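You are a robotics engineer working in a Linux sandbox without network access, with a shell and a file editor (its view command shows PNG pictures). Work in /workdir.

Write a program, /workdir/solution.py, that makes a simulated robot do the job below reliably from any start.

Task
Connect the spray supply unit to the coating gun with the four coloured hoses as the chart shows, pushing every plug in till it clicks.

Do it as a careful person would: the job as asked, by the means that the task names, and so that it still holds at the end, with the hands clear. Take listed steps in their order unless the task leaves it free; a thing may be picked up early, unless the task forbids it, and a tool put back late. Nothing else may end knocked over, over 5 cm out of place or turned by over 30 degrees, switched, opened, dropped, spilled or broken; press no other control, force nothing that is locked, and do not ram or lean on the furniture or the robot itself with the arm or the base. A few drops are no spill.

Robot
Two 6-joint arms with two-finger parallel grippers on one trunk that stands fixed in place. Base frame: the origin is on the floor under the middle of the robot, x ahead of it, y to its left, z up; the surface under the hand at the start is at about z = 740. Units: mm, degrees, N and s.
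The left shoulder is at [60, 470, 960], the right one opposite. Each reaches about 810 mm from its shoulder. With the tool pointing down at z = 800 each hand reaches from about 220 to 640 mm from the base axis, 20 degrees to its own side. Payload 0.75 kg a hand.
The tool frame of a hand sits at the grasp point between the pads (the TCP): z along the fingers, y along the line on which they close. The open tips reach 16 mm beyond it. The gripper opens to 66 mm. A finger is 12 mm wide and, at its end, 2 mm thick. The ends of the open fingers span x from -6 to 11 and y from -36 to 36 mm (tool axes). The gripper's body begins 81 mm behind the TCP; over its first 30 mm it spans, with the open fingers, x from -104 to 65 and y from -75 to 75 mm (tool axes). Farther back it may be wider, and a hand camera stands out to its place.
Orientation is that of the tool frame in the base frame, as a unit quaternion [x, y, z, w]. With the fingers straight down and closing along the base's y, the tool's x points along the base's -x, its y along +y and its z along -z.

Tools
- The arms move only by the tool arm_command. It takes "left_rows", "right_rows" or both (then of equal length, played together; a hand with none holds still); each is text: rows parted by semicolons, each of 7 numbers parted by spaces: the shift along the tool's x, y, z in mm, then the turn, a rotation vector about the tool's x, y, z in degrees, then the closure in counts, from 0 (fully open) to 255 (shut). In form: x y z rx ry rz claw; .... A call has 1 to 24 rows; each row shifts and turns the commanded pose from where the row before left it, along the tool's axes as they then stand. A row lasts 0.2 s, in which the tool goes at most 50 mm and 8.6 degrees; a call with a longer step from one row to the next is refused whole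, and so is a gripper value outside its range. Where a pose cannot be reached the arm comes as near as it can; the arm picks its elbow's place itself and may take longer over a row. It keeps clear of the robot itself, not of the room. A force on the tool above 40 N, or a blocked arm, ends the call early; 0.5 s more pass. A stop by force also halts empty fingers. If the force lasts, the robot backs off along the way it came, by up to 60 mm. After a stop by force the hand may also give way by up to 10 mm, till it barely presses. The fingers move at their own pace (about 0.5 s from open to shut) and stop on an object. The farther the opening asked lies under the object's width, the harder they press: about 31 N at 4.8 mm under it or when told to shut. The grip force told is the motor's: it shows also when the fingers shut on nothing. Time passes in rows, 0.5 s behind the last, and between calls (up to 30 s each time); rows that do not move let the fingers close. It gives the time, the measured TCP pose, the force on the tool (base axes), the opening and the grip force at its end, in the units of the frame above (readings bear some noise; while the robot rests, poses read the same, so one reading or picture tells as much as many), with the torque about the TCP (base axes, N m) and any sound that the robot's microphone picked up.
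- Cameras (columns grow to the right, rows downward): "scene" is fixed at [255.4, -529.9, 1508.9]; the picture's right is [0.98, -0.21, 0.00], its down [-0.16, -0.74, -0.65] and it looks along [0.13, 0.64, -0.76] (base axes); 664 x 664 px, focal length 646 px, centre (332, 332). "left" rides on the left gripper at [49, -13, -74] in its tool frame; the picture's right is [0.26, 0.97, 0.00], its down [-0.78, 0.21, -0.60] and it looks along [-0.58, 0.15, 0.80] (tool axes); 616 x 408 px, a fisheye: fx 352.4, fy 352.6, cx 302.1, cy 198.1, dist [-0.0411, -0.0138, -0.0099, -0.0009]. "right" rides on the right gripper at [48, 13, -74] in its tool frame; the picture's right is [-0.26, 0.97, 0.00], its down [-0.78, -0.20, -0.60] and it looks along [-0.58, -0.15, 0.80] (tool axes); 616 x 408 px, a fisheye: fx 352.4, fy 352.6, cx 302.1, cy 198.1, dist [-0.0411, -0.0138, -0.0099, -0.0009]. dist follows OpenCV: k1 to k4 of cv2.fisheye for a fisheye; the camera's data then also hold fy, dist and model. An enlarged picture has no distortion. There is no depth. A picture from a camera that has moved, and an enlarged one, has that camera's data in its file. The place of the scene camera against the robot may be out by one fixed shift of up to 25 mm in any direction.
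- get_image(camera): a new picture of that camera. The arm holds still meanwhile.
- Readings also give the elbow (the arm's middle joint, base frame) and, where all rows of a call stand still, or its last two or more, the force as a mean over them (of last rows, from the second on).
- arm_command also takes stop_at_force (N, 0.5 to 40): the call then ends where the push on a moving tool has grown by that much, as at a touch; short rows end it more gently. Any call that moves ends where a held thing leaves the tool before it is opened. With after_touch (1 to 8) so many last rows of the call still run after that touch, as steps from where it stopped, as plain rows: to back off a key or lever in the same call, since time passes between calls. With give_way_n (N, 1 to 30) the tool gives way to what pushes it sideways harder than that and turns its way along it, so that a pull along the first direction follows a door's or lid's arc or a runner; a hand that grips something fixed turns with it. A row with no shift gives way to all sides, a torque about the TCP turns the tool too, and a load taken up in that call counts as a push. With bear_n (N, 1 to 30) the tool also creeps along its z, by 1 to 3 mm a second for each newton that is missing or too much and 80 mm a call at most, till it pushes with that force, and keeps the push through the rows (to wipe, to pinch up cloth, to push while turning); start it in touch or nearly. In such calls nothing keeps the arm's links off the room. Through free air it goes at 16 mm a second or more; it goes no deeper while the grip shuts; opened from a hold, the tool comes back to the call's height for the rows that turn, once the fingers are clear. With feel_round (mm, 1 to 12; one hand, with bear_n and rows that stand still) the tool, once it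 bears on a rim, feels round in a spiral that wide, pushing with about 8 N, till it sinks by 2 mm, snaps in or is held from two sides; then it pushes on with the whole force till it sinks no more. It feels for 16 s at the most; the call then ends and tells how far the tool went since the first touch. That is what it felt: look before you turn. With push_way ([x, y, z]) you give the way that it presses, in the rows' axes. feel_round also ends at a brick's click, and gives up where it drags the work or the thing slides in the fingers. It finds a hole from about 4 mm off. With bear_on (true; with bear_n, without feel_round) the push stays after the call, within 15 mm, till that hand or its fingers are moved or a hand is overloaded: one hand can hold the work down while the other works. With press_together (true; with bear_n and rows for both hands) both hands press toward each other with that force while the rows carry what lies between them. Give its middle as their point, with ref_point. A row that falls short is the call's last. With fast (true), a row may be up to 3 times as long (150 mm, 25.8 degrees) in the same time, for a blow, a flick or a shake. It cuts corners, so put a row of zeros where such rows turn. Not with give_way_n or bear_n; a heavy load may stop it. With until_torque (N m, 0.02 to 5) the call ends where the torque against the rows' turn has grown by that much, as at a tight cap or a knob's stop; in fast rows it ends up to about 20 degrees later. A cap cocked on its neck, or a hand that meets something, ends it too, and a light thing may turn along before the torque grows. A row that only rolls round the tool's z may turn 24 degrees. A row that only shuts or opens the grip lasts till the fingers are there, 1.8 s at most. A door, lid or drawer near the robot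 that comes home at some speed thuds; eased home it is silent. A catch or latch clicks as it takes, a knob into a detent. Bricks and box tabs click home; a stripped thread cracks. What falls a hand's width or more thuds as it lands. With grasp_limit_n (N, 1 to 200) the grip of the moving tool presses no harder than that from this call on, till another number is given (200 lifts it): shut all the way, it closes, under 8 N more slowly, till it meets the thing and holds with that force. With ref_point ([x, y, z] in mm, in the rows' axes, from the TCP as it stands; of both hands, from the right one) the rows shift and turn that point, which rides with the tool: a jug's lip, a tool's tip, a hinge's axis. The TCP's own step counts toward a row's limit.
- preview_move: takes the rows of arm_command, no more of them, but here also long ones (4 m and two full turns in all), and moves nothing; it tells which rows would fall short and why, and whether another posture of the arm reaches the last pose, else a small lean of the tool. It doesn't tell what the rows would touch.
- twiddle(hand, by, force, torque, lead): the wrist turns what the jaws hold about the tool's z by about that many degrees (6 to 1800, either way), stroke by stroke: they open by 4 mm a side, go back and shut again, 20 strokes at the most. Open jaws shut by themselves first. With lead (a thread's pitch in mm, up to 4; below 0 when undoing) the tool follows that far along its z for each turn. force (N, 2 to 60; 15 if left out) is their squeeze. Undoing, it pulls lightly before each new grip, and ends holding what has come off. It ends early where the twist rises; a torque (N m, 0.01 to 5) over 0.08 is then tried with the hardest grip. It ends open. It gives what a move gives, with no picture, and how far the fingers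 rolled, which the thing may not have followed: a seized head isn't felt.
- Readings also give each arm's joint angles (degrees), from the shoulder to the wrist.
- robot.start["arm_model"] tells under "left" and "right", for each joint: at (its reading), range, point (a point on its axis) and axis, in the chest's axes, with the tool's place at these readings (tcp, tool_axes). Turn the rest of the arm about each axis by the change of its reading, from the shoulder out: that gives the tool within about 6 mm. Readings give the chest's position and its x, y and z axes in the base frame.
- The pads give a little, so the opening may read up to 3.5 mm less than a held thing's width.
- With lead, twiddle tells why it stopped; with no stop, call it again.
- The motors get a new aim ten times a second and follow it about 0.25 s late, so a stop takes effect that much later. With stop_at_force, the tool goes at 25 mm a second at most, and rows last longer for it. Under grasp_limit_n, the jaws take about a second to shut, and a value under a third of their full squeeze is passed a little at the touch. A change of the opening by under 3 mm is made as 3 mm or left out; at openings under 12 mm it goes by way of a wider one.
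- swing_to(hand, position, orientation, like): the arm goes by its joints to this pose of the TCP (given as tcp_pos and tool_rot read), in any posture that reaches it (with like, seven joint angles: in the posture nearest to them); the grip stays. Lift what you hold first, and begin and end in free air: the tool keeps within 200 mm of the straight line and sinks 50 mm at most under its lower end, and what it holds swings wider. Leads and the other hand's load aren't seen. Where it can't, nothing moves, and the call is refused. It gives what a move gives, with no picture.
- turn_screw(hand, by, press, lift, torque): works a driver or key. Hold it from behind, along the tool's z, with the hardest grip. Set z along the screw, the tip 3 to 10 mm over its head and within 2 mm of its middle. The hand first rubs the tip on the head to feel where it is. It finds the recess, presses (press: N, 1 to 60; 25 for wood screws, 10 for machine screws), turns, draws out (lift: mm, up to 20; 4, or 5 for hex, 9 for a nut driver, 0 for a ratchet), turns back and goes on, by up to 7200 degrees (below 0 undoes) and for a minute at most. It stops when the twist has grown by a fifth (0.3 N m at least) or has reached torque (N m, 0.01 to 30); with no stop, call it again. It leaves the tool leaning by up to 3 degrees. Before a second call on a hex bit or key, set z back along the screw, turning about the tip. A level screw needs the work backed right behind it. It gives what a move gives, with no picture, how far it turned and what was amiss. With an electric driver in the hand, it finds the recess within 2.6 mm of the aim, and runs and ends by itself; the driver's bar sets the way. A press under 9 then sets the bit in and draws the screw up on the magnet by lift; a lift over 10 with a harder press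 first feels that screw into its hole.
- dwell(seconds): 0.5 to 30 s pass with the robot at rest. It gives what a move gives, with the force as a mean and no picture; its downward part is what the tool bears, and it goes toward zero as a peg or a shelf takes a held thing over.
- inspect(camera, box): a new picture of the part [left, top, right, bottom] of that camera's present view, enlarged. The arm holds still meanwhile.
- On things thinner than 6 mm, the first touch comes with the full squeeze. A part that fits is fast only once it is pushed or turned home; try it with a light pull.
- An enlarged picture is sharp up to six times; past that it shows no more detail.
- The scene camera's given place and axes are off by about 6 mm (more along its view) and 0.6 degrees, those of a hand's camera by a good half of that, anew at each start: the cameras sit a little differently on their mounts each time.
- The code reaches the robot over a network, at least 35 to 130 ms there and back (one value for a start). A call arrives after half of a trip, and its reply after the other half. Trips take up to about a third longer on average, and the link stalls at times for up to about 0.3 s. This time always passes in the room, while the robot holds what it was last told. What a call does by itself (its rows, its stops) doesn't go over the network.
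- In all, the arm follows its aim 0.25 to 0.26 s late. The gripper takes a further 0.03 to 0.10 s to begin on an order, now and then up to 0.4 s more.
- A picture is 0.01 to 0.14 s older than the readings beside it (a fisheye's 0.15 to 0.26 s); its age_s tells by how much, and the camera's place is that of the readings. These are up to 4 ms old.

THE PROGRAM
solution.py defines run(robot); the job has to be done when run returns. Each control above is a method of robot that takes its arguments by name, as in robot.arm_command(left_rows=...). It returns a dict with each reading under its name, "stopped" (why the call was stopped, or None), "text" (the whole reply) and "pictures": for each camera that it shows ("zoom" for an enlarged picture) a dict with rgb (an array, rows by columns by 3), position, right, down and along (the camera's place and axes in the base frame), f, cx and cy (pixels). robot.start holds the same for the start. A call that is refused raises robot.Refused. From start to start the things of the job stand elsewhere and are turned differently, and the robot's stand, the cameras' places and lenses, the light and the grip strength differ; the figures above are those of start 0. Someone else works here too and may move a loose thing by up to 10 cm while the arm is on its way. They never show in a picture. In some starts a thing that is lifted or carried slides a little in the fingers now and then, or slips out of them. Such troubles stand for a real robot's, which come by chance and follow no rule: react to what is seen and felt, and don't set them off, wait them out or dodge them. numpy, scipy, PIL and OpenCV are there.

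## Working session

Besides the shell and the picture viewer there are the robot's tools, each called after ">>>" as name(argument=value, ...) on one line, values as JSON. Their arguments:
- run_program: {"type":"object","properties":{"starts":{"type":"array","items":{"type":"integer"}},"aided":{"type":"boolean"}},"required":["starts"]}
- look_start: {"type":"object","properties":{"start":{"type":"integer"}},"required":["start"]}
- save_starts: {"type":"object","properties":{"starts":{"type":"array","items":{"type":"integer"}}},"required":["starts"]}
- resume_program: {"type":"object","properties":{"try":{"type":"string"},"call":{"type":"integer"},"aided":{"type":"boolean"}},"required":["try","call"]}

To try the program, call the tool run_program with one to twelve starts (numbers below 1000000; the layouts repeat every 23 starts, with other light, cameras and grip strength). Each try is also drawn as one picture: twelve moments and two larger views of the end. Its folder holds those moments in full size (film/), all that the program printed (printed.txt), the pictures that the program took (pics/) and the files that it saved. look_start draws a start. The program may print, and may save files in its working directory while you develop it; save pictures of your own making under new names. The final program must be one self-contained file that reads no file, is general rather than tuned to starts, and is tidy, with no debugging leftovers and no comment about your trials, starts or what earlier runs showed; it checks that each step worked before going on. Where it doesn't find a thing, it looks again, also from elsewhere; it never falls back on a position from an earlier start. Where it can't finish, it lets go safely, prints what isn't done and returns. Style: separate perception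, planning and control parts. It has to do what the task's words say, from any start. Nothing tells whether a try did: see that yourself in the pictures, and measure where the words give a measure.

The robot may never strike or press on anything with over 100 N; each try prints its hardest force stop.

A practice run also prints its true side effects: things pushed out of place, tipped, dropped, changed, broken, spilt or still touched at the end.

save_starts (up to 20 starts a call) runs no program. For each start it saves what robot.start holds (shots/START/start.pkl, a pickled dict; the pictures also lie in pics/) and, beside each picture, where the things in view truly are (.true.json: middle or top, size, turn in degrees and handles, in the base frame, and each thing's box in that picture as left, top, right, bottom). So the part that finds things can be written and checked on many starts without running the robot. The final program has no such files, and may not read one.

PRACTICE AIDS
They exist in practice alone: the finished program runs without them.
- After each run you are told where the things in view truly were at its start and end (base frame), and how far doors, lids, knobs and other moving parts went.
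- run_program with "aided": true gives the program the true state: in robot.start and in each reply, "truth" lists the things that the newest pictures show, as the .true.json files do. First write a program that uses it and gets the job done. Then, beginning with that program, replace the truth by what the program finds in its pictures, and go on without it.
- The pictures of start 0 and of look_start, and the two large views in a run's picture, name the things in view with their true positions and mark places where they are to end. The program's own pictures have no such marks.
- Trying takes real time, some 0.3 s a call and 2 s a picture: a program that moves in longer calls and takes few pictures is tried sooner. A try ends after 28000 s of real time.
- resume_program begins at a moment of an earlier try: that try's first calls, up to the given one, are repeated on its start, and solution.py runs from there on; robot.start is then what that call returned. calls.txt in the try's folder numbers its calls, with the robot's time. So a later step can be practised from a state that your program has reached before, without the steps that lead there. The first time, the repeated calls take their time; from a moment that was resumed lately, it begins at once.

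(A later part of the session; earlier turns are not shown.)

>>> run_program(starts=[1092,1093,1094,1095,1096,1097,1098,1099,1101,1102,1103,1123])

```text
start 1092: the program ran to its end; ended at 452 s after 288 calls; force stops 8, the hardest at 40 N; side effects: none; picture: runs/050_start1092/film.png
truly, at the start (base frame, mm): blue spray hose middle [531.0, 51.0, 744.0]; blue hose plug middle [547.0, 308.0, 747.0], turned -3.0 degrees; blue hose plug middle [524.0, -206.0, 747.0], turned -178.0 degrees; yellow spray hose middle [343.0, 69.0, 744.0]; yellow hose plug middle [332.0, 326.0, 747.0], turned 3.0 degrees; yellow hose plug middle [354.0, -187.0, 747.0], turned -177.0 degrees; red spray hose middle [482.0, 194.0, 744.0]; red hose plug middle [526.0, 445.0, 747.0], turned -14.0 degrees; red hose plug middle [470.0, -62.0, 747.0], turned -179.0 degrees; white spray hose middle [432.0, 147.0, 744.0]; white hose plug middle [465.0, 402.0, 747.0], turned -7.0 degrees; white hose plug middle [400.0, -107.0, 747.0], turned 173.0 degrees
truly, at the end (base frame, mm): blue spray hose middle [440.0, 141.0, 764.0]; blue hose plug middle [544.0, 314.0, 790.0], turned -89.0 degrees; blue hose plug middle [543.0, -23.0, 789.0], turned -90.0 degrees; yellow spray hose middle [419.0, 176.0, 764.0]; yellow hose plug middle [544.0, 69.0, 789.0], turned -90.0 degrees; red spray hose middle [435.0, 94.0, 768.0]; red hose plug middle [544.0, -69.0, 790.0], turned -90.0 degrees; white spray hose middle [415.0, 111.0, 769.0]; white hose plug middle [544.0, 176.0, 790.0], turned -90.0 degrees; white hose plug middle [543.0, 23.0, 789.0], turned -90.0 degrees; basket top plate middle [452.0, -450.0, 752.0], turned -90.0 degrees; basket frame middle [542.0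, -620.0, 788.0], turned -90.0 degrees; brass basket nut middle [562.0, -480.0, 746.0], turned 90.0 degrees; brass basket nut middle [562.0, -425.0, 746.0], turned 90.0 degrees; glass basket tube middle [472.0, -773.0, 787.0], turned -90.0 degrees; brass basket nut middle [562.0, -370.0, 746.0], turned 90.0 degrees
real 1044 s from 02:38:40, sim 452 s, 288 calls {'arm_command': array([157. , 583.9]), 'get_image': array([ 41. , 141.3]), 'inspect': array([ 54., 165.]), 'preview_move': array([18. , 23.8]), 'swing_to': array([18. , 26.8])}

start 1093: the program ran to its end; ended at 488 s after 308 calls; force stops 8, the hardest at 40 N; side effects: none; picture: runs/050_start1093/film.png
truly, at the start (base frame, mm): blue spray hose middle [457.0, 195.0, 744.0]; blue hose plug middle [490.0, 449.0, 747.0], turned -5.0 degrees; blue hose plug middle [434.0, -61.0, 747.0], turned -178.0 degrees; yellow spray hose middle [345.0, 89.0, 744.0]; yellow hose plug middle [352.0, 346.0, 747.0], turned -1.0 degrees; yellow hose plug middle [339.0, -167.0, 747.0], turned 179.0 degrees; red spray hose middle [519.0, 125.0, 748.0]; red hose plug middle [428.0, 362.0, 748.0], turned 32.0 degrees; red hose plug middle [542.0, -126.0, 747.0], turned 173.0 degrees; white spray hose middle [407.0, 80.0, 744.0]; white hose plug middle [404.0, 337.0, 747.0], turned 1.0 degrees; white hose plug middle [409.0, -176.0, 747.0], turned -179.0 degrees
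truly, at the end (base frame, mm): blue spray hose middle [438.0, 148.0, 769.0]; blue hose plug middle [544.0, 314.0, 790.0], turned -89.0 degrees; blue hose plug middle [543.0, -22.0, 790.0], turned -94.0 degrees; yellow spray hose middle [429.0, 139.0, 772.0]; yellow hose plug middle [543.0, 269.0, 789.0], turned -70.0 degrees; yellow hose plug middle [544.0, 68.0, 790.0], turned 92.0 degrees; red spray hose middle [434.0, 89.0, 765.0]; red hose plug middle [544.0, 222.0, 790.0], turned -89.0 degrees; red hose plug middle [544.0, -69.0, 790.0], turned -90.0 degrees; white spray hose middle [415.0, 109.0, 767.0]; white hose plug middle [544.0, 176.0, 790.0], turned -90.0 degrees; white hose plug middle [543.0, 22.0, 790.0], turned -88.0 degrees; basket top plate middle [452.0, -450.0, 752.0], turned -90.0 degrees; basket frame middle [542.0, -620.0, 788.0], turned -90.0 degrees; brass basket nut middle [562.0, -480.0, 746.0], turned 90.0 degrees; brass basket nut middle [562.0, -425.0, 746.0], turned 90.0 degrees
real 1102 s from 02:39:38, sim 488 s, 308 calls {'arm_command': array([171. , 630.1]), 'get_image': array([ 46. , 153.5]), 'inspect': array([ 56. , 163.1]), 'preview_move': array([17. , 21.8]), 'swing_to': array([18., 24.])}

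start 1094: the program ran to its end; ended at 506 s after 333 calls; force stops 9, the hardest at 40 N; side effects: none; picture: runs/050_start1094/film.png
truly, at the start (base frame, mm): blue spray hose middle [421.0, 43.0, 744.0]; blue hose plug middle [460.0, 296.0, 747.0], turned -7.0 degrees; blue hose plug middle [404.0, -214.0, 747.0], turned -179.0 degrees; yellow spray hose middle [285.0, 130.0, 744.0]; yellow hose plug middle [289.0, 387.0, 747.0], turned -1.0 degrees; yellow hose plug middle [282.0, -126.0, 747.0], turned 179.0 degrees; red spray hose middle [430.0, 75.0, 746.0]; red hose plug middle [393.0, 329.0, 748.0], turned 6.0 degrees; red hose plug middle [485.0, -176.0, 748.0], turned -170.0 degrees; white spray hose middle [394.0, 202.0, 744.0]; white hose plug middle [455.0, 452.0, 747.0], turned -14.0 degrees; white hose plug middle [334.0, -47.0, 747.0], turned 166.0 degrees
truly, at the end (base frame, mm): blue spray hose middle [390.0, 143.0, 764.0]; blue hose plug middle [494.0, 314.0, 790.0], turned -90.0 degrees; blue hose plug middle [493.0, -22.0, 789.0], turned -91.0 degrees; yellow spray hose middle [373.0, 144.0, 766.0]; yellow hose plug middle [493.0, 268.0, 790.0], turned -89.0 degrees; yellow hose plug middle [494.0, 69.0, 790.0], turned -89.0 degrees; red spray hose middle [388.0, 96.0, 766.0]; red hose plug middle [494.0, 222.0, 790.0], turned -89.0 degrees; red hose plug middle [494.0, -69.0, 790.0], turned -91.0 degrees; white spray hose middle [365.0, 109.0, 767.0]; white hose plug middle [494.0, 176.0, 790.0], turned -90.0 degrees; white hose plug middle [493.0, 23.0, 790.0], turned -91.0 degrees; basket top plate middle [402.0, -450.0, 752.0], turned -90.0 degrees; basket frame middle [492.0, -620.0, 788.0], turned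 -90.0 degrees; brass basket nut middle [512.0, -480.0, 746.0], turned 90.0 degrees; brass basket nut middle [512.0, -425.0, 746.0], turned 90.0 degrees
real 1167 s from 02:37:57, sim 506 s, 333 calls {'arm_command': array([189. , 698.7]), 'get_image': array([ 50. , 150.3]), 'inspect': array([ 59. , 166.7]), 'preview_move': array([16. , 19.2]), 'swing_to': array([19. , 28.9])}

start 1095: the program ran to its end; ended at 552 s after 355 calls; force stops 6, the hardest at 40 N; side effects: none; picture: runs/050_start1095/film.png
truly, at the start (base frame, mm): blue spray hose middle [388.0, 94.0, 747.0]; blue hose plug middle [403.0, 349.0, 748.0], turned -1.0 degrees; blue hose plug middle [374.0, -160.0, 747.0], turned -178.0 degrees; yellow spray hose middle [278.0, 41.0, 744.0]; yellow hose plug middle [255.0, 297.0, 747.0], turned 5.0 degrees; yellow hose plug middle [302.0, -214.0, 747.0], turned -175.0 degrees; red spray hose middle [390.0, 172.0, 745.0]; red hose plug middle [398.0, 428.0, 747.0], turned -3.0 degrees; red hose plug middle [366.0, -82.0, 748.0], turned 167.0 degrees; white spray hose middle [294.0, 126.0, 744.0]; white hose plug middle [279.0, 382.0, 747.0], turned 3.0 degrees; white hose plug middle [309.0, -131.0, 747.0], turned -177.0 degrees; hose chart middle [678.0, 85.0, 885.0], turned -98.0 degrees
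truly, at the end (base frame, mm): blue spray hose middle [352.0, 196.0, 764.0]; blue hose plug middle [444.0, 363.0, 790.0], turned -87.0 degrees; blue hose plug middle [444.0, 27.0, 790.0], turned -90.0 degrees; yellow spray hose middle [333.0, 226.0, 772.0]; yellow hose plug middle [444.0, 319.0, 790.0], turned -92.0 degrees; yellow hose plug middle [444.0, 119.0, 790.0], turned -89.0 degrees; red spray hose middle [346.0, 164.0, 771.0]; red hose plug middle [444.0, 273.0, 790.0], turned -92.0 degrees; red hose plug middle [443.0, -18.0, 790.0], turned -94.0 degrees; white spray hose middle [315.0, 157.0, 767.0]; white hose plug middle [444.0, 226.0, 790.0], turned -90.0 degrees; white hose plug middle [443.0, 72.0, 790.0], turned -86.0 degrees; basket top plate middle [352.0, -400.0, 752.0], turned -90.0 degrees; basket frame middle [442.0, -570.0, 788.0], turned -90.0 degrees; glass basket tube middle [372.0, -723.0, 787.0], turned -90.0 degrees; brass basket nut middle [462.0, -430.0, 746.0], turned 90.0 degrees
white hose to socket 2 of the gun unit: the plug is no longer home
real 1291 s from 02:37:56, sim 552 s, 355 calls {'arm_command': array([189., 716.]), 'get_image': array([ 52. , 161.9]), 'inspect': array([ 79. , 221.2]), 'preview_move': array([18. , 24.6]), 'swing_to': array([17. , 26.9])}

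start 1096: the program ran to its end; ended at 523 s after 339 calls; force stops 3, the hardest at 40 N; side effects: none; picture: runs/050_start1096/film.png
truly, at the start (base frame, mm): blue spray hose middle [475.0, -82.0, 744.0]; blue hose plug middle [454.0, 172.0, 747.0], turned -3.0 degrees; blue hose plug middle [512.0, -335.0, 747.0], turned -173.0 degrees; yellow spray hose middle [320.0, -52.0, 744.0]; yellow hose plug middle [291.0, 203.0, 747.0], turned 6.0 degrees; yellow hose plug middle [348.0, -308.0, 747.0], turned -174.0 degrees; red spray hose middle [486.0, 82.0, 745.0]; red hose plug middle [513.0, 337.0, 747.0], turned -5.0 degrees; red hose plug middle [424.0, -163.0, 748.0], turned 156.0 degrees; white spray hose middle [376.0, -32.0, 744.0]; white hose plug middle [347.0, 223.0, 747.0], turned 6.0 degrees; white hose plug middle [405.0, -287.0, 747.0], turned -174.0 degrees; brass basket nut middle [512.0, -470.0, 746.0], turned 90.0 degrees
truly, at the end (base frame, mm): blue spray hose middle [476.0, -82.0, 744.0]; blue hose plug middle [453.0, 172.0, 749.0], turned -1.0 degrees; blue hose plug middle [514.0, -335.0, 749.0], turned -174.0 degrees; yellow spray hose middle [379.0, 1.0, 757.0]; yellow hose plug middle [494.0, 168.0, 790.0], turned -89.0 degrees; yellow hose plug middle [382.0, -246.0, 749.0], turned -172.0 degrees; red spray hose middle [396.0, -30.0, 755.0]; red hose plug middle [494.0, 122.0, 790.0], turned -90.0 degrees; red hose plug middle [481.0, -247.0, 747.0], turned -141.0 degrees; white spray hose middle [384.0, -82.0, 755.0]; white hose plug middle [493.0, 76.0, 789.0], turned -89.0 degrees; white hose plug middle [454.0, -304.0, 749.0], turned -141.0 degrees; brass basket nut middle [512.0, -470.0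, 746.0], turned 90.0 degrees; hose chart middle [749.0, -54.0, 885.0], turned -87.0 degrees; basket top plate middle [402.0, -550.0, 752.0], turned -90.0 degrees; basket hanger rod middle [587.0, -550.0, 790.0], turned 90.0 degrees
yellow hose to socket 1 of the gun unit: the fingers are 0 mm apart, so they do not hold the plug
yellow hose to socket 1 of the gun unit: the fingers are 0 mm apart, so they do not hold the plug
yellow hose to socket 1 of the gun unit: the fingers are 0 mm apart, so they do not hold the plug
white hose to socket 2 of the gun unit: the fingers are 0 mm apart, so they do not hold the plug
white hose to socket 2 of the gun unit: the fingers are 0 mm apart, so they do not hold the plug
white hose to socket 2 of the gun unit: the fingers are 0 mm apart, so they do not hold the plug
yellow hose to socket 1 of the gun unit: the plug has moved too far in the fingers
red hose to socket 4 of the gun unit: the fingers are 0 mm apart, so they do not hold the plug
red hose to socket 4 of the gun unit: the fingers are 0 mm apart, so they do not hold the plug
red hose to socket 4 of the gun unit: the fingers are 0 mm apart, so they do not hold the plug
white hose to socket 2 of the gun unit: the fingers are 0 mm apart, so they do not hold the plug
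red hose to socket 4 of the gun unit: the fingers are 0 mm apart, so they do not hold the plug
CUT
real 1045 s from 02:39:40, sim 523 s, 339 calls {'arm_command': array([191. , 563.8]), 'get_image': array([ 54. , 172.8]), 'inspect': array([ 46. , 132.6]), 'preview_move': array([29. , 39.5]), 'swing_to': array([19., 21.])}

start 1097: the program ran to its end; ended at 602 s after 375 calls; force stops 6, the hardest at 40 N; side effects: none; picture: runs/050_start1097/film.png
truly, at the start (base frame, mm): blue spray hose middle [405.0, 76.0, 745.0]; blue hose plug middle [394.0, 332.0, 747.0], turned 2.0 degrees; blue hose plug middle [410.0, -180.0, 747.0], turned 179.0 degrees; yellow spray hose middle [246.0, 188.0, 744.0]; yellow hose plug middle [254.0, 444.0, 747.0], turned -2.0 degrees; yellow hose plug middle [237.0, -69.0, 747.0], turned 178.0 degrees; red spray hose middle [419.0, 208.0, 744.0]; red hose plug middle [451.0, 462.0, 747.0], turned -8.0 degrees; red hose plug middle [367.0, -41.0, 747.0], turned 164.0 degrees; white spray hose middle [332.0, 225.0, 744.0]; white hose plug middle [366.0, 479.0, 747.0], turned -8.0 degrees; white hose plug middle [298.0, -30.0, 747.0], turned 172.0 degrees
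truly, at the end (base frame, mm): blue spray hose middle [339.0, 193.0, 766.0]; blue hose plug middle [444.0, 363.0, 790.0], turned -87.0 degrees; blue hose plug middle [443.0, 27.0, 789.0], turned -92.0 degrees; yellow spray hose middle [329.0, 206.0, 770.0]; yellow hose plug middle [444.0, 318.0, 790.0], turned -91.0 degrees; yellow hose plug middle [443.0, 118.0, 789.0], turned -86.0 degrees; red spray hose middle [339.0, 151.0, 764.0]; red hose plug middle [444.0, 272.0, 790.0], turned -89.0 degrees; red hose plug middle [443.0, -18.0, 790.0], turned -94.0 degrees; white spray hose middle [315.0, 157.0, 766.0]; white hose plug middle [444.0, 73.0, 790.0], turned -89.0 degrees; basket top plate middle [352.0, -400.0, 752.0], turned -90.0 degrees; basket frame middle [442.0, -570.0, 788.0], turned -90.0 degrees; glass basket tube middle [372.0, -723.0, 787.0], turned -90.0 degrees; brass basket nut middle [462.0, -430.0, 746.0], turned 90.0 degrees; brass basket nut middle [462.0, -375.0, 746.0], turned 90.0 degrees
red hose to socket 4 of the gun unit: the plug lies badly in the fingers
real 1361 s from 02:37:58, sim 602 s, 375 calls {'arm_command': array([217. , 837.9]), 'get_image': array([ 50. , 153.1]), 'inspect': array([ 63. , 182.1]), 'preview_move': array([21. , 30.1]), 'swing_to': array([24. , 33.2])}

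start 1098: the program ran to its end; ended at 433 s after 278 calls; force stops 7, the hardest at 40 N; side effects: none; picture: runs/050_start1098/film.png
truly, at the start (base frame, mm): blue spray hose middle [437.0, -92.0, 744.0]; blue hose plug middle [474.0, 162.0, 747.0], turned 0.0 degrees; blue hose plug middle [388.0, -345.0, 747.0], turned 174.0 degrees; yellow spray hose middle [307.0, -36.0, 745.0]; yellow hose plug middle [355.0, 205.0, 748.0], turned -29.0 degrees; yellow hose plug middle [342.0, -287.0, 747.0], turned -165.0 degrees; red spray hose middle [412.0, -72.0, 745.0]; red hose plug middle [404.0, 183.0, 747.0], turned -3.0 degrees; red hose plug middle [435.0, -328.0, 747.0], turned -175.0 degrees; white spray hose middle [322.0, 77.0, 744.0]; white hose plug middle [284.0, 329.0, 747.0], turned 2.0 degrees; white hose plug middle [392.0, -169.0, 747.0], turned -161.0 degrees
truly, at the end (base frame, mm): blue spray hose middle [390.0, 44.0, 764.0]; blue hose plug middle [494.0, 214.0, 790.0], turned -89.0 degrees; blue hose plug middle [494.0, -123.0, 790.0], turned -91.0 degrees; yellow spray hose middle [377.0, 53.0, 767.0]; yellow hose plug middle [494.0, 168.0, 790.0], turned -90.0 degrees; yellow hose plug middle [494.0, -31.0, 790.0], turned -89.0 degrees; red spray hose middle [387.0, -2.0, 765.0]; red hose plug middle [494.0, 122.0, 790.0], turned -90.0 degrees; red hose plug middle [494.0, -168.0, 790.0], turned -92.0 degrees; white spray hose middle [366.0, 10.0, 766.0]; white hose plug middle [493.0, 76.0, 790.0], turned -91.0 degrees; white hose plug middle [494.0, -77.0, 790.0], turned -90.0 degrees; basket top plate middle [402.0, -550.0, 752.0], turned -90.0 degrees; brass basket nut middle [512.0, -525.0, 746.0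], turned 90.0 degrees; brass basket nut middle [512.0, -470.0, 746.0], turned 90.0 degrees; brass basket nut middle [512.0, -580.0, 746.0], turned 90.0 degrees
real 1004 s from 02:38:44, sim 433 s, 278 calls {'arm_command': array([157. , 581.2]), 'get_image': array([ 38. , 126.6]), 'inspect': array([ 52. , 161.1]), 'preview_move': array([15., 19.]), 'swing_to': array([16. , 21.6])}

start 1099: the program ran to its end; ended at 507 s after 312 calls; force stops 8, the hardest at 40 N; side effects: none; picture: runs/050_start1099/film.png
truly, at the start (base frame, mm): blue spray hose middle [413.0, -40.0, 744.0]; blue hose plug middle [367.0, 212.0, 747.0], turned 15.0 degrees; blue hose plug middle [430.0, -296.0, 747.0], turned -179.0 degrees; yellow spray hose middle [291.0, 71.0, 744.0]; yellow hose plug middle [298.0, 328.0, 747.0], turned -2.0 degrees; yellow hose plug middle [284.0, -186.0, 747.0], turned 178.0 degrees; red spray hose middle [446.0, 77.0, 744.0]; red hose plug middle [430.0, 333.0, 747.0], turned 3.0 degrees; red hose plug middle [461.0, -179.0, 747.0], turned -177.0 degrees; white spray hose middle [341.0, 109.0, 744.0]; white hose plug middle [336.0, 365.0, 747.0], turned 1.0 degrees; white hose plug middle [346.0, -148.0, 747.0], turned -179.0 degrees
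truly, at the end (base frame, mm): blue spray hose middle [391.0, 97.0, 765.0]; blue hose plug middle [494.0, 263.0, 790.0], turned -88.0 degrees; blue hose plug middle [494.0, -73.0, 790.0], turned -90.0 degrees; yellow spray hose middle [370.0, 96.0, 766.0]; yellow hose plug middle [494.0, 218.0, 790.0], turned -89.0 degrees; yellow hose plug middle [494.0, 19.0, 789.0], turned -89.0 degrees; red spray hose middle [386.0, 47.0, 766.0]; red hose plug middle [494.0, 172.0, 790.0], turned -91.0 degrees; red hose plug middle [494.0, -119.0, 790.0], turned -90.0 degrees; white spray hose middle [364.0, 48.0, 768.0]; white hose plug middle [494.0, 126.0, 789.0], turned -91.0 degrees; white hose plug middle [494.0, -27.0, 790.0], turned -89.0 degrees; basket top plate middle [402.0, -500.0, 752.0], turned -90.0 degrees; brass basket nut middle [512.0, -475.0, 746.0], turned 90.0 degrees; brass basket nut middle [512.0, -530.0, 746.0], turned 90.0 degrees; brass basket nut middle [512.0, -420.0, 746.0], turned 90.0 degrees
real 1118 s from 02:38:43, sim 507 s, 312 calls {'arm_command': array([174., 628.]), 'get_image': array([ 46. , 150.1]), 'inspect': array([ 58. , 173.4]), 'preview_move': array([16. , 21.1]), 'swing_to': array([18. , 28.4])}

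start 1101: the program ran to its end; ended at 587 s after 358 calls; force stops 9, the hardest at 40 N; side effects: none; picture: runs/050_start1101/film.png
truly, at the start (base frame, mm): blue spray hose middle [415.0, 48.0, 744.0]; blue hose plug middle [407.0, 304.0, 747.0], turned 2.0 degrees; blue hose plug middle [423.0, -209.0, 747.0], turned -178.0 degrees; yellow spray hose middle [273.0, -38.0, 744.0]; yellow hose plug middle [262.0, 219.0, 747.0], turned 3.0 degrees; yellow hose plug middle [289.0, -295.0, 747.0], turned -172.0 degrees; red spray hose middle [382.0, -14.0, 744.0]; red hose plug middle [391.0, 243.0, 747.0], turned -2.0 degrees; red hose plug middle [373.0, -270.0, 747.0], turned 178.0 degrees; white spray hose middle [329.0, 67.0, 744.0]; white hose plug middle [355.0, 322.0, 747.0], turned -7.0 degrees; white hose plug middle [325.0, -190.0, 747.0], turned -174.0 degrees
truly, at the end (base frame, mm): blue spray hose middle [342.0, 49.0, 763.0]; blue hose plug middle [444.0, 213.0, 790.0], turned -88.0 degrees; blue hose plug middle [444.0, -123.0, 790.0], turned -91.0 degrees; yellow spray hose middle [317.0, 72.0, 766.0]; yellow hose plug middle [443.0, 168.0, 790.0], turned -89.0 degrees; yellow hose plug middle [443.0, -31.0, 789.0], turned -88.0 degrees; red spray hose middle [329.0, -29.0, 778.0]; red hose plug middle [444.0, 122.0, 790.0], turned 91.0 degrees; red hose plug middle [444.0, -169.0, 790.0], turned 90.0 degrees; white spray hose middle [315.0, 8.0, 767.0]; white hose plug middle [444.0, 76.0, 790.0], turned -92.0 degrees; white hose plug middle [444.0, -77.0, 790.0], turned -90.0 degrees; basket top plate middle [352.0, -550.0, 752.0], turned -90.0 degrees; brass basket nut middle [462.0, -525.0, 746.0],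 turned 90.0 degrees; brass basket nut middle [462.0, -470.0, 746.0], turned 90.0 degrees; brass basket nut middle [462.0, -580.0, 746.0], turned 90.0 degrees
red hose to socket 3 of the supply unit: the plug lies badly in the fingers
red hose to socket 3 of the supply unit: the plug lies badly in the fingers
real 1311 s from 02:37:59, sim 587 s, 358 calls {'arm_command': array([212. , 831.1]), 'get_image': array([ 41. , 137.1]), 'inspect': array([ 64. , 171.3]), 'preview_move': array([19. , 27.2]), 'swing_to': array([22. , 33.7])}

start 1102: the program ran to its end; ended at 455 s after 294 calls; force stops 8, the hardest at 40 N; side effects: none; picture: runs/050_start1102/film.png
truly, at the start (base frame, mm): blue spray hose middle [464.0, 115.0, 746.0]; blue hose plug middle [502.0, 367.0, 747.0], turned 2.0 degrees; blue hose plug middle [373.0, -122.0, 748.0], turned 153.0 degrees; yellow spray hose middle [323.0, -33.0, 744.0]; yellow hose plug middle [297.0, 223.0, 747.0], turned 6.0 degrees; yellow hose plug middle [349.0, -288.0, 747.0], turned -174.0 degrees; red spray hose middle [458.0, 11.0, 744.0]; red hose plug middle [451.0, 266.0, 747.0], turned 6.0 degrees; red hose plug middle [430.0, -242.0, 747.0], turned 172.0 degrees; white spray hose middle [418.0, 77.0, 744.0]; white hose plug middle [407.0, 333.0, 747.0], turned -1.0 degrees; white hose plug middle [455.0, -177.0, 748.0], turned -167.0 degrees
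truly, at the end (base frame, mm): blue spray hose middle [391.0, 100.0, 764.0]; blue hose plug middle [494.0, 264.0, 790.0], turned -90.0 degrees; blue hose plug middle [493.0, -72.0, 790.0], turned -92.0 degrees; yellow spray hose middle [372.0, 94.0, 766.0]; yellow hose plug middle [494.0, 217.0, 790.0], turned -89.0 degrees; yellow hose plug middle [493.0, 18.0, 790.0], turned -87.0 degrees; red spray hose middle [382.0, 44.0, 767.0]; red hose plug middle [494.0, 172.0, 790.0], turned -91.0 degrees; red hose plug middle [494.0, -119.0, 790.0], turned -90.0 degrees; white spray hose middle [365.0, 40.0, 767.0]; white hose plug middle [494.0, 126.0, 790.0], turned -91.0 degrees; white hose plug middle [494.0, -27.0, 789.0], turned -89.0 degrees; basket top plate middle [402.0, -500.0, 752.0], turned -90.0 degrees; brass basket nut middle [512.0, -475.0, 746.0], turned 90.0 degrees; brass basket nut middle [512.0, -530.0, 746.0], turned 90.0 degrees; brass basket nut middle [512.0, -420.0, 746.0], turned 90.0 degrees
real 1019 s from 02:38:44, sim 455 s, 294 calls {'arm_command': array([165. , 564.8]), 'get_image': array([ 39. , 135.1]), 'inspect': array([ 55., 171.]), 'preview_move': array([17. , 21.1]), 'swing_to': array([18. , 26.3])}

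start 1103: the program ran to its end; ended at 476 s after 301 calls; force stops 6, the hardest at 40 N; side effects: none; picture: runs/050_start1103/film.png
truly, at the start (base frame, mm): blue spray hose middle [433.0, 28.0, 744.0]; blue hose plug middle [442.0, 277.0, 747.0], turned -14.0 degrees; blue hose plug middle [500.0, -216.0, 747.0], turned -157.0 degrees; yellow spray hose middle [291.0, 142.0, 744.0]; yellow hose plug middle [298.0, 398.0, 747.0], turned -2.0 degrees; yellow hose plug middle [283.0, -115.0, 747.0], turned 178.0 degrees; red spray hose middle [452.0, 15.0, 747.0]; red hose plug middle [477.0, 271.0, 748.0], turned -6.0 degrees; red hose plug middle [421.0, -240.0, 748.0], turned 176.0 degrees; white spray hose middle [362.0, 204.0, 744.0]; white hose plug middle [394.0, 457.0, 747.0], turned -10.0 degrees; white hose plug middle [343.0, -52.0, 747.0], turned 174.0 degrees; brass basket nut middle [512.0, -370.0, 746.0], turned 90.0 degrees
truly, at the end (base frame, mm): blue spray hose middle [386.0, 144.0, 768.0]; blue hose plug middle [493.0, 313.0, 790.0], turned -87.0 degrees; blue hose plug middle [494.0, -23.0, 789.0], turned -90.0 degrees; yellow spray hose middle [376.0, 154.0, 770.0]; yellow hose plug middle [494.0, 268.0, 789.0], turned -91.0 degrees; yellow hose plug middle [494.0, 69.0, 790.0], turned -89.0 degrees; red spray hose middle [387.0, 100.0, 766.0]; red hose plug middle [494.0, 222.0, 790.0], turned -102.0 degrees; red hose plug middle [493.0, -69.0, 789.0], turned -86.0 degrees; white spray hose middle [365.0, 109.0, 767.0]; white hose plug middle [494.0, 176.0, 790.0], turned -90.0 degrees; white hose plug middle [494.0, 23.0, 790.0], turned -90.0 degrees; basket top plate middle [402.0, -450.0, 752.0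], turned -90.0 degrees; basket frame middle [492.0, -620.0, 788.0], turned -90.0 degrees; brass basket nut middle [512.0, -480.0, 746.0], turned 90.0 degrees; brass basket nut middle [512.0, -425.0, 746.0], turned 90.0 degrees
real 1085 s from 02:39:37, sim 476 s, 301 calls {'arm_command': array([168. , 626.1]), 'get_image': array([ 44., 142.]), 'inspect': array([ 54. , 160.5]), 'preview_move': array([17. , 20.8]), 'swing_to': array([18. , 23.8])}

start 1123: the program ran to its end; ended at 539 s after 319 calls; force stops 7, the hardest at 40 N; side effects: none; picture: runs/050_start1123/film.png
truly, at the start (base frame, mm): blue spray hose middle [382.0, 134.0, 748.0]; blue hose plug middle [336.0, 383.0, 748.0], turned 23.0 degrees; blue hose plug middle [371.0, -120.0, 748.0], turned 177.0 degrees; yellow spray hose middle [246.0, 128.0, 744.0]; yellow hose plug middle [236.0, 385.0, 747.0], turned 2.0 degrees; yellow hose plug middle [256.0, -128.0, 747.0], turned -178.0 degrees; red spray hose middle [417.0, -20.0, 745.0]; red hose plug middle [435.0, 229.0, 748.0], turned -19.0 degrees; red hose plug middle [452.0, -272.0, 748.0], turned -170.0 degrees; white spray hose middle [344.0, 105.0, 744.0]; white hose plug middle [398.0, 356.0, 747.0], turned -12.0 degrees; white hose plug middle [297.0, -147.0, 747.0], turned 169.0 degrees; hose chart middle [711.0, -34.0, 885.0], turned -92.0 degrees; brass basket nut middle [462.0, -420.0, 746.0], turned 90.0 degrees
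truly, at the end (base frame, mm): blue spray hose middle [346.0, 103.0, 774.0]; blue hose plug middle [444.0, 264.0, 791.0], turned -89.0 degrees; blue hose plug middle [443.0, -72.0, 790.0], turned -92.0 degrees; yellow spray hose middle [329.0, 80.0, 773.0]; yellow hose plug middle [444.0, 18.0, 790.0], turned -87.0 degrees; red spray hose middle [336.0, 19.0, 767.0]; red hose plug middle [444.0, -119.0, 790.0], turned -89.0 degrees; white spray hose middle [315.0, 56.0, 767.0]; white hose plug middle [444.0, -27.0, 790.0], turned -91.0 degrees; basket top plate middle [352.0, -500.0, 752.0], turned -90.0 degrees; brass basket nut middle [462.0, -530.0, 746.0], turned 90.0 degrees; brass basket nut middle [462.0, -475.0, 746.0], turned 90.0 degrees; brass basket nut middle [462.0, -420.0, 746.0], turned 90.0 degrees; basket frame middle [442.0, -670.0, 788.0], turned -90.0 degrees; basket hanger rod middle [537.0, -500.0, 790.0], turned 90.0 degrees; hanger stand middle [537.0, -500.0, 753.0], turned -90.0 degrees
real 1191 s from 02:39:35, sim 539 s, 319 calls {'arm_command': array([187. , 733.2]), 'get_image': array([ 43. , 142.2]), 'inspect': array([ 55. , 163.3]), 'preview_move': array([15. , 22.4]), 'swing_to': array([19. , 27.3])}
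```

```bash
cd /workdir; sed -n 1,75p runs/050_start1096/log.txt | cut -c1-230
```

```text
  0.0 #0   mount [ 50.6 -12.7 -72.5]
  0.0 #0   row supply [489.6 197.9 489.6 153.2 489.6 108.6 489.6  63.9]
  4.0 #1   r move [ 270. -500.  990.] [ 0. -0.  0.] err [-1.6 -0.9  2.9] [ 0.3 -0.7  0. ] F [10.7 -0.9  4.9] open 66.0
  5.4 #2   l move [343.9  91.5 990.7] [ 0. -0.  0.] err [-2.3 -1.9 -0.7] [-0.1 -0.2 -0.1] F [-4.1  5.6  0.7] open 66.0
  5.4 #3   mount [ 50.7 -12.7 -72.7]
  5.4 #3   row supply [491.8 197.8 492.7 153.3 492.7 109.5 492.7  64.6]
  5.4 #3   fit_ring v3 [497.1 200.  784.1] guess [491.8 197.8 790.5] sup 0.51
  5.4 #3   fit_ring v3 [498.6 155.8 782.7] guess [492.7 153.3 790.5] sup 0.54
  5.4 #3   fit_ring v3 [497.  110.  784.8] guess [492.7 109.5 790.5] sup 0.58
  5.4 #3   fit_ring v3 [495.7  64.4 787.3] guess [492.7  64.6 790.5] sup 0.59
  5.4 #3   bench {'supply': array([513.7, 147.6])} left range(0, 4) off [-0.2 -0.1 -0.2 -2.5  0.4  0.8] [-0.   0.  -0.1]
  8.6 #4   l move [405.  127.4 849.9] [ 0. 25.  0.] err [ 0.1  4.5 -0.4] [0.2 0.5 0.5] F [ 0.1 -1.9  6.7] open 66.0
  8.6 #5   fit_ring v5 [510.3 221.  793.1] guess [513.7 220.6 791.5] sup 0.63
  8.6 #5   fit_ring v5 [507.1 174.8 794.6] guess [513.7 176.6 790.5] sup 0.64
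  8.6 #5   fit_ring v5 [507.1 130.2 794.4] guess [513.7 130.6 790.5] sup 0.63
  8.6 #5   fit_ring v5 [507.7  85.5 793.9] guess [513.7  84.6 790.5] sup 0.64
  8.6 #5   bench {'supply': array([507.2, 149.1])} left [0 1 2 3] off [ 1.  -0.  -0.1 -3.2  0.7  2.7] [-0.1 -0.   0.5]
 12.1 #6   l move [432.7 230.  893.2] [-60.  10.   0.] err [ 0.7 -2.1  1.6] [-0.5  0.2 -0.1] F [-13.9   6.   -0.9] open 66.0
 12.1 #7   fit_ring v7 [504.2 219.1 791.9] guess [507.2 217.1 787.5] sup 0.63
 12.1 #7   fit_ring v7 [505.1 172.8 790.4] guess [507.2 171.1 786.5] sup 0.63
 12.1 #7   fit_ring v7 [507.  124.8 787.5] guess [507.2 124.1 786.5] sup 0.55
 12.1 #7   fit_ring v7 [507.4  77.7 787. ] guess [507.2  77.1 786.5] sup 0.51
 12.1 #7   bench {'supply': array([506. , 146.9])} left [0 1 2 3] off [ 1.2  0.  -0.3 -3.   0.6  2.7] [-0.   0.3  0.2]
 16.7 #8   l move [439.2  59.5 893.2] [40. 10.  0.] err [ 2.2 -0.2 -3.5] [0.7 0.  0.3] F [-17.5  22.1  -2.5] open 66.0
 16.7 #9   fit_ring v9 [506.3 218.5 788.9] guess [506.  218.9 788.5] sup 0.45
 16.7 #9   fit_ring v9 [506.  171.5 789.1] guess [506.  171.9 788.5] sup 0.51
 16.7 #9   fit_ring v9 [504.7 123.6 791.1] guess [506.  124.9 788.5] sup 0.60
 16.7 #9   fit_ring v9 [503.6  76.9 792.8] guess [506.   78.9 788.5] sup 0.62
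 16.7 #9   bench {'supply': array([506., 147.])} left [0 1 2 3] off [ 1.1 -0.1 -0.1 -3.   0.4  2.7] [-0.4 -0.1  0.2]
 20.0 #10   l move [325.2 127.2 932. ] [ 0. 20.  0.] err [0.4 1.8 1.8] [-0.4 -0.7 -0.1] F [  9.7 -14.    0. ] open 66.0
 22.4 #13   l move [ 455.4   98.4 1053.9] [ 0. 24.  0.] err [-2.1  2.4  1.3] [-0.4 -0.1 -0.4] F [-13.7  16.4  -8.5] open 66.0
 22.4 #14   fields []
 23.9 #15   l move [ 455.4   98.4 1053.9] [ 0. 24.  0.] err [ 0.7  1.3 -1.9] [ 0.4  0.2 -0. ] F [-14.7  17.9  -8.4] open 66.0
 23.9 #16   fields []
 28.1 #17   l move [270. 500. 990.] [ 0. -0.  0.] err [-2.1  0.6  3.2] [-0.8 -0.5 -0.1] F [13.4  0.5  1.8] open 66.0
 33.1 #18   r move [443.7  42.8 993.4] [30. 36.  0.] err [-4.   3.1 -9.4] [-0.8  0.3 -0.1] F [-13.1 -22.9  -4.8] open 66.0
 33.1 #19   fields []
 38.3 #20   r move [ 270. -500.  990.] [ 0. -0.  0.] err [-0.3  0.3 -1.1] [ 0.8 -0.8  0.1] F [12.1 -0.2  2. ] open 66.0
 42.1 #21   l move [ 404.2  139.2 1083.8] [ 0. 24.  0.] err [-2.6 -3.8 -1.6] [ 0.2 -0.3  0.2] F [-10.   14.4  -9.2] open 66.0
 42.1 #22   fields []
 44.5 #23   l move [485.6  57.6 976.8] [ 0. 36.  0.] err [ 1.1 -4.2 -1.6] [ 0.  -0.1 -0.1] F [-12.6  17.1  -3.4] open 66.0
 44.5 #24   fields [('blue', array([733. ,  92.8, 952.4])), ('yellow', array([719.6,  91. , 913.3])), ('red', array([705.7,  88.6, 873. ]))]
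 44.5 #25   column {'blue': 0, 'yellow': 1, 'red': 2, 'white': 3} [0.88, 0.49, 0.59, 0.57, 0.45, 0.96, 0.44, 0.41, 0.57, 0.51, 0.93, 0.5]
 44.5 #25   mount [ 49.5  16.3 -70.8]
 44.5 #25   row gun [ 517.4 -120.3  518.9 -167.5]
 51.7 #26   l move [270. 500. 990.] [ 0. -0.  0.] err [ 0.3 -1.8 -1. ] [-0.6 -0.5  0.1] F [13.6  0.4  1.3] open 66.0
 55.5 #27   r move [ 371.8 -108.1  992.7] [ 0. -0.  0.] err [-5.4  2.2  1.1] [-0.1  0.2 -0.1] F [-13.3 -16.6  -7.2] open 66.0
 55.5 #28   mount [ 49.7  16.6 -71.3]
 55.5 #28   row gun [ 518.4  -71.8  519.3 -120.3  521.  -168.4]
 57.6 #29   r move [373.4 -84.6 992.3] [ 0. -0.  0.] err [-1.4  1.8 -0.7] [-0.2  0.2  0. ] F [ -9.1 -11.8  -2.8] open 66.0
 57.6 #30   mount [ 51.1  18.4 -74.5]
 57.6 #30   row gun [ 518.4  -22.8  519.2  -71.3  520.9 -120.4  521.7 -168.7]
 57.6 #30   fit_ring v30 [514.6 -23.9 795.8] guess [518.4 -22.8 790.5] sup 0.80
 57.6 #30   fit_ring v30 [513.4 -71.  798.6] guess [519.2 -71.3 790.5] sup 0.76
 57.6 #30   fit_ring v30 [ 513.5 -118.   800. ] guess [ 520.9 -120.4  790.5] sup 0.77
 57.6 #30   fit_ring v30 [ 515.5 -165.8  798.8] guess [ 521.7 -168.7  790.5] sup 0.74
 57.6 #30   bench {'supply': array([505.3, 146.4]), 'gun': array([505.1, -90.2])} right range(0, 4) off [-0.5  0.7  0.7  1.7 -1.1 -0. ] [-0.1 -0.   0.5]
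 61.1 #31   r move [397.7 -75.6 848.8] [ 0. 25.  0.] err [ 0.2 -0.3  2.2] [ 0.5 -0.1 -0.1] F [2.  3.8 6. ] open 66.0
 61.1 #32   fit_ring v32 [489.8 -64.8 789.8] guess [505.1 -65.2 779.5] sup 0.80
 61.1 #32   fit_ring v32 [ 491.  -110.   789.5] guess [ 505.1 -114.2  780.5] sup 0.80
 61.1 #32   fit_ring v32 [ 494.8 -156.5  787.7] guess [ 505.1 -162.2  780.5] sup 0.78
 61.1 #32   bench {'supply': array([502. , 143.6]), 'gun': array([ 500.5, -100.8])} right [1 2 3] off [-1.5  0.7 -0.8  2.5  1.9 -0.4] [-1.3  0.   4.1]
 65.1 #33   r move [ 431.4 -183.6  891.9] [60. 10.  0.] err [-2.6  3.  -6.9] [-0.3  0.9  0. ] F [-2.3 -1.1 -7.3] open 66.0
 65.1 #34   fit_ring v34 [498.5 -39.3 791.2] guess [500.5 -35.8 788.5] sup 0.78
 65.1 #34   fit_ring v34 [497.5 -85.5 792.5] guess [500.5 -81.8 788.5] sup 0.79
 65.1 #34   fit_ring v34 [ 496.  -131.7  794.4] guess [ 500.5 -127.8  788.5] sup 0.81
 65.1 #34   fit_ring v34 [ 495.3 -176.9  795.5] guess [ 500.5 -174.8  788.5] sup 0.81
 65.1 #34   bench {'supply': array([501.2, 142.9]), 'gun': array([499.4, -98.3])} right [0 1 2 3] off [-0.9  0.9 -1.   2.8  2.  -0. ] [-4.8 -1.7  3.6]
 69.4 #35   r move [410.9 -36.7 891.9] [-25.  10.   0.] err [-2.  -0.2 -2.8] [-0.3  0.   0.2] F [-13.8 -22.6  -2.4] open 66.0
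 69.4 #36   fit_ring v36 [497.  -27.2 794.9] guess [499.4 -28.3 791.5] sup 0.82
 69.4 #36   fit_ring v36 [497.9 -72.5 794. ] guess [499.4 -73.3 791.5] sup 0.82
 69.4 #36   fit_ring v36 [ 498.  -118.1  793.9] guess [ 499.4 -119.3  791.5] sup 0.82
 69.4 #36   fit_ring v36 [ 498.2 -164.2  793.6] guess [ 499.4 -166.3  791.5] sup 0.81
 69.4 #36   bench {'supply': array([502.6, 144.1]), 'gun': array([501.4, -93.8])} right [0 1 2 3] off [-0.7  1.3 -1.6  2.7  1.9  0.1] [-6.  -1.7  4.3]
 72.1 #37   r move [322.  -79.7 930.9] [ 0. 20.  0.] err [3.9 1.2 3.2] [ 0.6 -0.1 -0.4] F [ 7.2 16.5 -0.6] open 66.0
```

```bash
cd /workdir; grep -n "CONNECT" runs/050_start1096/log.txt | head -5; awk '/CONNECT yellow hose to socket 1 of the gun unit 1/{f=1} f{print; n++} n>45{exit}' runs/050_start1096/log.txt | cut -c1-230; grep -h "mount" runs/0[45]*/log.txt | awk '$5+0>0{print $4,$5,$6,$7}' | tail -40 | paste - - - -
```

```text
104:104.3 #61 CONNECT yellow hose to socket 2 of the supply unit 1 
135:144.8 #88 CONNECT yellow hose to socket 1 of the gun unit 1 
153:167.2 #103 CONNECT yellow hose to socket 1 of the gun unit 2 
171:190.5 #118 CONNECT yellow hose to socket 1 of the gun unit 3 
190:215.5 #135 CONNECT white hose to socket 4 of the supply unit 1 
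144.8 #88 CONNECT yellow hose to socket 1 of the gun unit 1 
144.8 #89   plan right Grasp(skew=0, pitch=22, roll=0, along=-3, opening=28) cost 0.4 True 0
149.8 #90   r move [ 330.7 -181.1  840. ] [-90. -10.   0.] err [0.3 0.8 4. ] [ 0.1 -0.5  0.1] F [3.3 0.9 5.2] open 66.0
149.8 #91   found v91 yellow [ 322.4 -234.4  748.5] head -84 match 0.95 
149.8 #92   fit_plug v92 yellow [ 323.7 -229.7  756.4] head -82.7 tilt 0.5 moved [1.3 4.7 7.9] inhand [-63.5  -7.8  77.3] pitch -10.4 sup 0.89 match 0.95 
149.8 #93   plan right Grasp(skew=0, pitch=22, roll=0, along=-3, opening=28) cost 0.5 True 0
149.8 #93   spot (array([ 356.4, -229.7,  748.5]), np.float64(-82.72869544165894))
154.8 #94   r move [ 321.7 -213.8  799. ] [-82.7  22.    0. ] err [-0.6  2.1 -2.3] [-0.1 -0.1  0.1] F [1.8 2.8 5.5] open 27.9
154.8 #95   fit_plug v95 yellow [ 323.7 -225.7  754. ] head -83.1 tilt 0.5 moved [-0.   4.  -2.4] inhand [ 3.3  0.9 44.9] pitch 21.7 sup 0.93 match 0.95 
156.3 #96   r move [ 322.6 -216.5  779.9] [-83.1  22.    0. ] err [1.6 0.  0.6] [ 0.4 -0.1  0. ] F [0.9 3.9 4.9] open 27.9
157.5 #97   r move [ 323.4 -223.2  763.2] [-83.1  22.    0. ] err [-0.6  0.7  1.3] [0.2 0.1 0. ] F [2.9 4.  5.1] open 27.9
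158.9 #98   r grip 0 0.0
160.2 #99   r grip 28 27.9
161.6 #100   r move [ 320.1 -198.   827.6] [-83.2  22.   -0.1] err [-0.9 -1.4 -3.7] [-0.7  0.1  0. ] F [ 0.6 -2.2 -9.1] open 27.9
162.4 #101   anchor moved [-2.3  1.9 -0.3]
162.4 #101 PRINT yellow hose to socket 1 of the gun unit: the fingers are 0 mm apart, so they do not hold the plug
167.2 #102   r move [ 319.4 -221.6  964.1] [  0. -18.   0.] err [-3.7 -0.3 -8.4] [-0.7  1.2  0.1] F [-11.   -7.4  -2.9] open 66.0
167.2 #103   found v103 yellow [ 341.8 -223.8  748.5] head -78 match 0.95 
167.2 #103 CONNECT yellow hose to socket 1 of the gun unit 2 
167.2 #104   plan right Grasp(skew=0, pitch=22, roll=0, along=-3, opening=28) cost 0.4 True 0
172.5 #105   r move [ 353.3 -177.9  840. ] [-90. -10.   0.] err [ 1.   1.4 -1.6] [ 0.3 -0.1  0.1] F [-2.8 -2.8  3.6] open 66.0
172.5 #106   found v106 yellow [ 344.3 -230.5  748.5] head -78 match 0.95 
172.5 #107   fit_plug v107 yellow [ 345.1 -226.3  756.2] head -77.9 tilt 0.7 moved [0.7 4.1 7.7] inhand [-63.5  -9.5  72. ] pitch -10.6 sup 0.89 match 0.95 
172.5 #108   plan right Grasp(skew=0, pitch=22, roll=0, along=-3, opening=28) cost 0.5 True 107
172.5 #108   spot (array([ 371.4, -186.3,  748.5]), np.float64(-77.88312506068854))
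177.5 #109   r move [ 341.7 -210.6  798.8] [-77.9  22.    0. ] err [-0.5 -0.9 -2.6] [-0.1 -0.  -0.3] F [1.4 4.  5.6] open 27.9
177.5 #110   fit_plug v110 yellow [ 344.6 -222.2  754. ] head -78.3 tilt 0.7 moved [-0.5  4.1 -2.2] inhand [ 6.2  1.3 43. ] pitch 21.5 sup 0.93 match 0.95 
179.3 #111   r move [ 342.7 -213.1  779.9] [-78.3  22.    0. ] err [-0.5 -0.5  0.4] [-0.3 -0.1 -0. ] F [2.  3.5 5.2] open 27.9
180.5 #112   r move [ 344.1 -219.7  763.2] [-78.3  22.    0. ] err [-0.4 -0.6 -0.4] [ 0.1  0.1 -0.3] F [1.3 4.1 5. ] open 27.9
181.9 #113   r grip 0 0.0
183.6 #114   r grip 28 27.9
185.1 #115   r move [ 338.4 -195.1  828. ] [-78.3  21.8   0.1] err [ 0.3  1.  -2. ] [-0.2  0.7  0.1] F [-0.8 -2.3 -9.2] open 27.9
185.9 #116   anchor moved [-0.5  1.1  2.1]
185.9 #116 PRINT yellow hose to socket 1 of the gun unit: the fingers are 0 mm apart, so they do not hold the plug
190.5 #117   r move [ 319.4 -221.6  964.1] [  0. -18.   0.] err [-1.9 -1.6 -1.3] [-0.2 -0.2 -0.1] F [-12.3  -8.7  -3.3] open 66.0
190.5 #118   found v118 yellow [ 348.5 -222.9  748.5] head -76 match 0.95 
190.5 #118 CONNECT yellow hose to socket 1 of the gun unit 3 
190.5 #119   plan right Grasp(skew=0, pitch=22, roll=0, along=-3, opening=28) cost 0.4 True 0
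195.8 #120   r move [ 360. -177.  840.] [-90. -10.   0.] err [-1.1  0.9  0.8] [-0.2  0.1  0.5] F [-7.  -7.5  3.1] open 66.0
195.8 #121   found v121 yellow [ 351.1 -229.9  748.5] head -77 match 0.95 
195.8 #122   fit_plug v122 yellow [ 352.1 -225.1  756.1] head -76.0 tilt 0.7 moved [1.1 4.8 7.6] inhand [-62.6  -7.2  75.4] pitch -10.3 sup 0.89 match 0.95 
195.8 #123   plan right Grasp(skew=0, pitch=22, roll=0, along=-3, opening=28) cost 0.5 True 140
195.8 #123   spot (array([ 371.4, -165.1,  748.5]), np.float64(-75.99832452100591))
200.9 #124   r move [ 348.3 -209.5  798.7] [-76.  22.   0.] err [1.3 4.4 0.9] [ 0.5  0.  -0.4] F [1.5 3.6 6.1] open 27.9
200.9 #125   fit_plug v125 yellow [ 351.1 -221.   754.2] head -76.5 tilt 0.7 moved [-1.   4.1 -1.9] inhand [ 2.7 -2.1 47.9] pitch 20.8 sup 0.93 match 0.95 
202.9 #126   r move [ 349.  -211.9  780.1] [-76.5  22.    0. ] err [-1.2 -1.7 -0.2] [0.2 0.2 0.1] F [2.  3.1 5.3] open 27.9
[ 53.2 16.8 -76.	[ 53.3 16.8 -76.	[ 54.3 -13.7 -72.	[ 54.3 -13.8 -72.2]
[ 54.4 -13.9 -72.4]	[ 47.9 7.1 -71.	[ 47.9 7.1 -71.	[ 50.6 -12.7 -72.5]
[ 50.7 -12.7 -72.7]	[ 49.5 16.3 -70.8]	[ 49.7 16.6 -71.3]	[ 51.1 18.4 -74.5]
[ 52. -13.4 -80.9]	[ 52. -13.4 -81.	[ 49.4 6. -76.4]	[ 49.4 6. -76.3]
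[ 48.2 -12.9 -76.2]	[ 48.2 -12.9 -76.2]	[ 46.7 13.3 -74.8]	[ 46.7 13.3 -74.8]
[ 48.6 -12.8 -75.5]	[ 48.6 -12.8 -75.4]	[ 50.5 9.3 -76.8]	[ 50.5 9.3 -76.7]
[ 43.5 -14.5 -71.1]	[ 43.5 -14.4 -71.1]	[ 48. 11. -73.1]	[ 48. 10.9 -73.
[ 48. -12.8 -76.5]	[ 47.9 -12.7 -76.5]	[ 44.2 15.8 -67.9]	[ 44.2 15.8 -67.9]
[ 46.7 -9.4 -68.	[ 46.8 -9.5 -68.2]	[ 51.3 12.8 -73.3]	[ 51.5 12.8 -73.3]
[ 46.7 -12.7 -71.5]	[ 46.7 -12.7 -71.6]	[ 48.4 12.9 -72.3]	[ 48.5 12.9 -72.3]
```

```bash
cd /workdir; grep -n "def measure_mount" -A 22 parts/10_vision.py; cat dev/h.py; grep "mount" runs/050_start1096/log.txt; grep -h " bench" runs/0[45]*/log.txt | sed 's/.*\(left\|right\).*off/\1/' | awk '{print}' | tail -5
```

```text
207:def measure_mount(views):
208-    """The camera's true pose in the tool frame, from where the open fingertips show in the views."""
209-    mount = views[0].mount
210-    outline = fingertip_outline(views[0].opening, -np.sign(mount.p[1]))
211-    own = [View(view.picture, Pose(np.zeros(3)), mount, view.opening) for view in views]
212-    shifts = grid(*[np.arange(-9, 9.1, 0.75)] * 3)
213-    normals = projected_outline(own[0], own[0].hand, outline)[1]
214-    pixels = own[0].project(outline[:, :3] + shifts[:, None])
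215-    score = 0
216-    for view in own:
217-        inner, outer = (sample(view.tone, pixels + step * normals) for step in (-2, 2))
218-        rise = np.linalg.norm(outer - inner, axis=-1)
219-        score = score + (rise / (rise + 0.05)).mean(1)
220-    start = np.r_[shifts[score.argmax()], 0, 0, 0]
221-    fits = [fit_outline(view, lambda pose: outline, view.hand, [4, 4, 4, 0.01, 0.01, 0.01], start, [1, 0.7, 0.5])
222-            for view in own]
223-    best = max(support for _, support in fits)
224-    return mount.shifted(-np.median([pose.p for pose, support in fits if support > 0.8 * best], axis=0))
225-
226-
227-# ----- Sockets
228-
229-def nothing(points):
"""dev helpers: load the parts as one namespace"""
import sys,glob,pickle,json,time
sys.path.insert(0,'/workdir/dev')
for _f in sorted(glob.glob('/workdir/parts/[0-8]*.py')): exec(compile(open(_f).read(),_f,'exec'),globals())
from mont import mont
np.set_printoptions(suppress=True,precision=2,linewidth=220)
def rpose(rep,side): return Pose(np.array(rep[side+'_tcp_pos'],float),Rotation.from_quat(rep[side+'_tool_rot']).as_matrix())
def campose(d): return Pose(np.array(d['position'],float),Rotation.from_matrix(np.array([d['right'],d['down'],d['along']]).T).as_matrix())
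def start(s): return pickle.load(open(f'/workdir/shots/{s}/start.pkl','rb'))
def sview(st,side):
    h=rpose(st,side); d=st['pictures'][side]; return View(d,h,h.inverse()@campose(d),st[side+'_opening'])
def dots(im,uv,col=(255,0,255),r=1.3):
    for u in np.reshape(uv,(-1,2)):
        if np.abs(u).max()<5000: cv2.circle(im,(int(round(u[0]*16)),int(round(u[1]*16))),int(r*16),col,-1,cv2.LINE_AA,4)
    return im
def bgr(v): return v.picture['rgb'][...,::-1].copy()
def rview(run,n):
    d,hp,hR,mp,mR,op,side,mid=pickle.load(open(f'/workdir/runs/{run}/v{n:03d}.pkl','rb'))
    d['rgb']=cv2.imread(f'/workdir/runs/{run}/r{n:03d}.png')[...,::-1].copy()
    v=View(d,Pose(hp,hR),Pose(mp,mR),op); v.side=side; v.cast=d['_cast'] if '_cast' in d else rcast(run,side); v.bench=Bench(start(0)); v.bench.middles=mid; return v
import functools
@functools.cache
def rcast(run,side): return colour_cast(sview(pickle.load(open(f'/workdir/runs/{run}/start.pkl','rb')),side))
  0.0 #0   mount [ 50.6 -12.7 -72.5]
  5.4 #3   mount [ 50.7 -12.7 -72.7]
 44.5 #25   mount [ 49.5  16.3 -70.8]
 55.5 #28   mount [ 49.7  16.6 -71.3]
 57.6 #30   mount [ 51.1  18.4 -74.5]
334.1 #192   PUSH socket [459.5 -62.9 792.8] sup 0.69 vs bench [-2.6  1.5  2.3] roll -0 grip [-2.1 -0.4  9.1] [ 0.2 22.4 -0.1]
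378.4 #219   PUSH socket [ 460.8 -109.1  793. ] sup 0.66 vs bench [-1.3  1.4  2.5] roll -0 grip [-2.7 -0.4  8. ] [ 0.  21.9 -0. ]
424.4 #245   PUSH socket [456.4 179.  792.3] sup 0.83 vs bench [-3.4  0.4  1.8] roll 0 grip [-4.4 -0.  13.9] [ 0.1 22.1 -0. ]
473.6 #274   PUSH socket [455.3 270.8 791.8] sup 0.77 vs bench [-4.4  0.3  1.3] roll 5 grip [-6.9 -0.1  8.4] [-0.7 16.   0.2]
508.6 #299   PUSH socket [457.3 132.8 792.5] sup 0.81 vs bench [-2.5  0.3  2. ] roll 0 grip [-3.5 -0.  11.6] [ 0.1 22.  -0.1]
```

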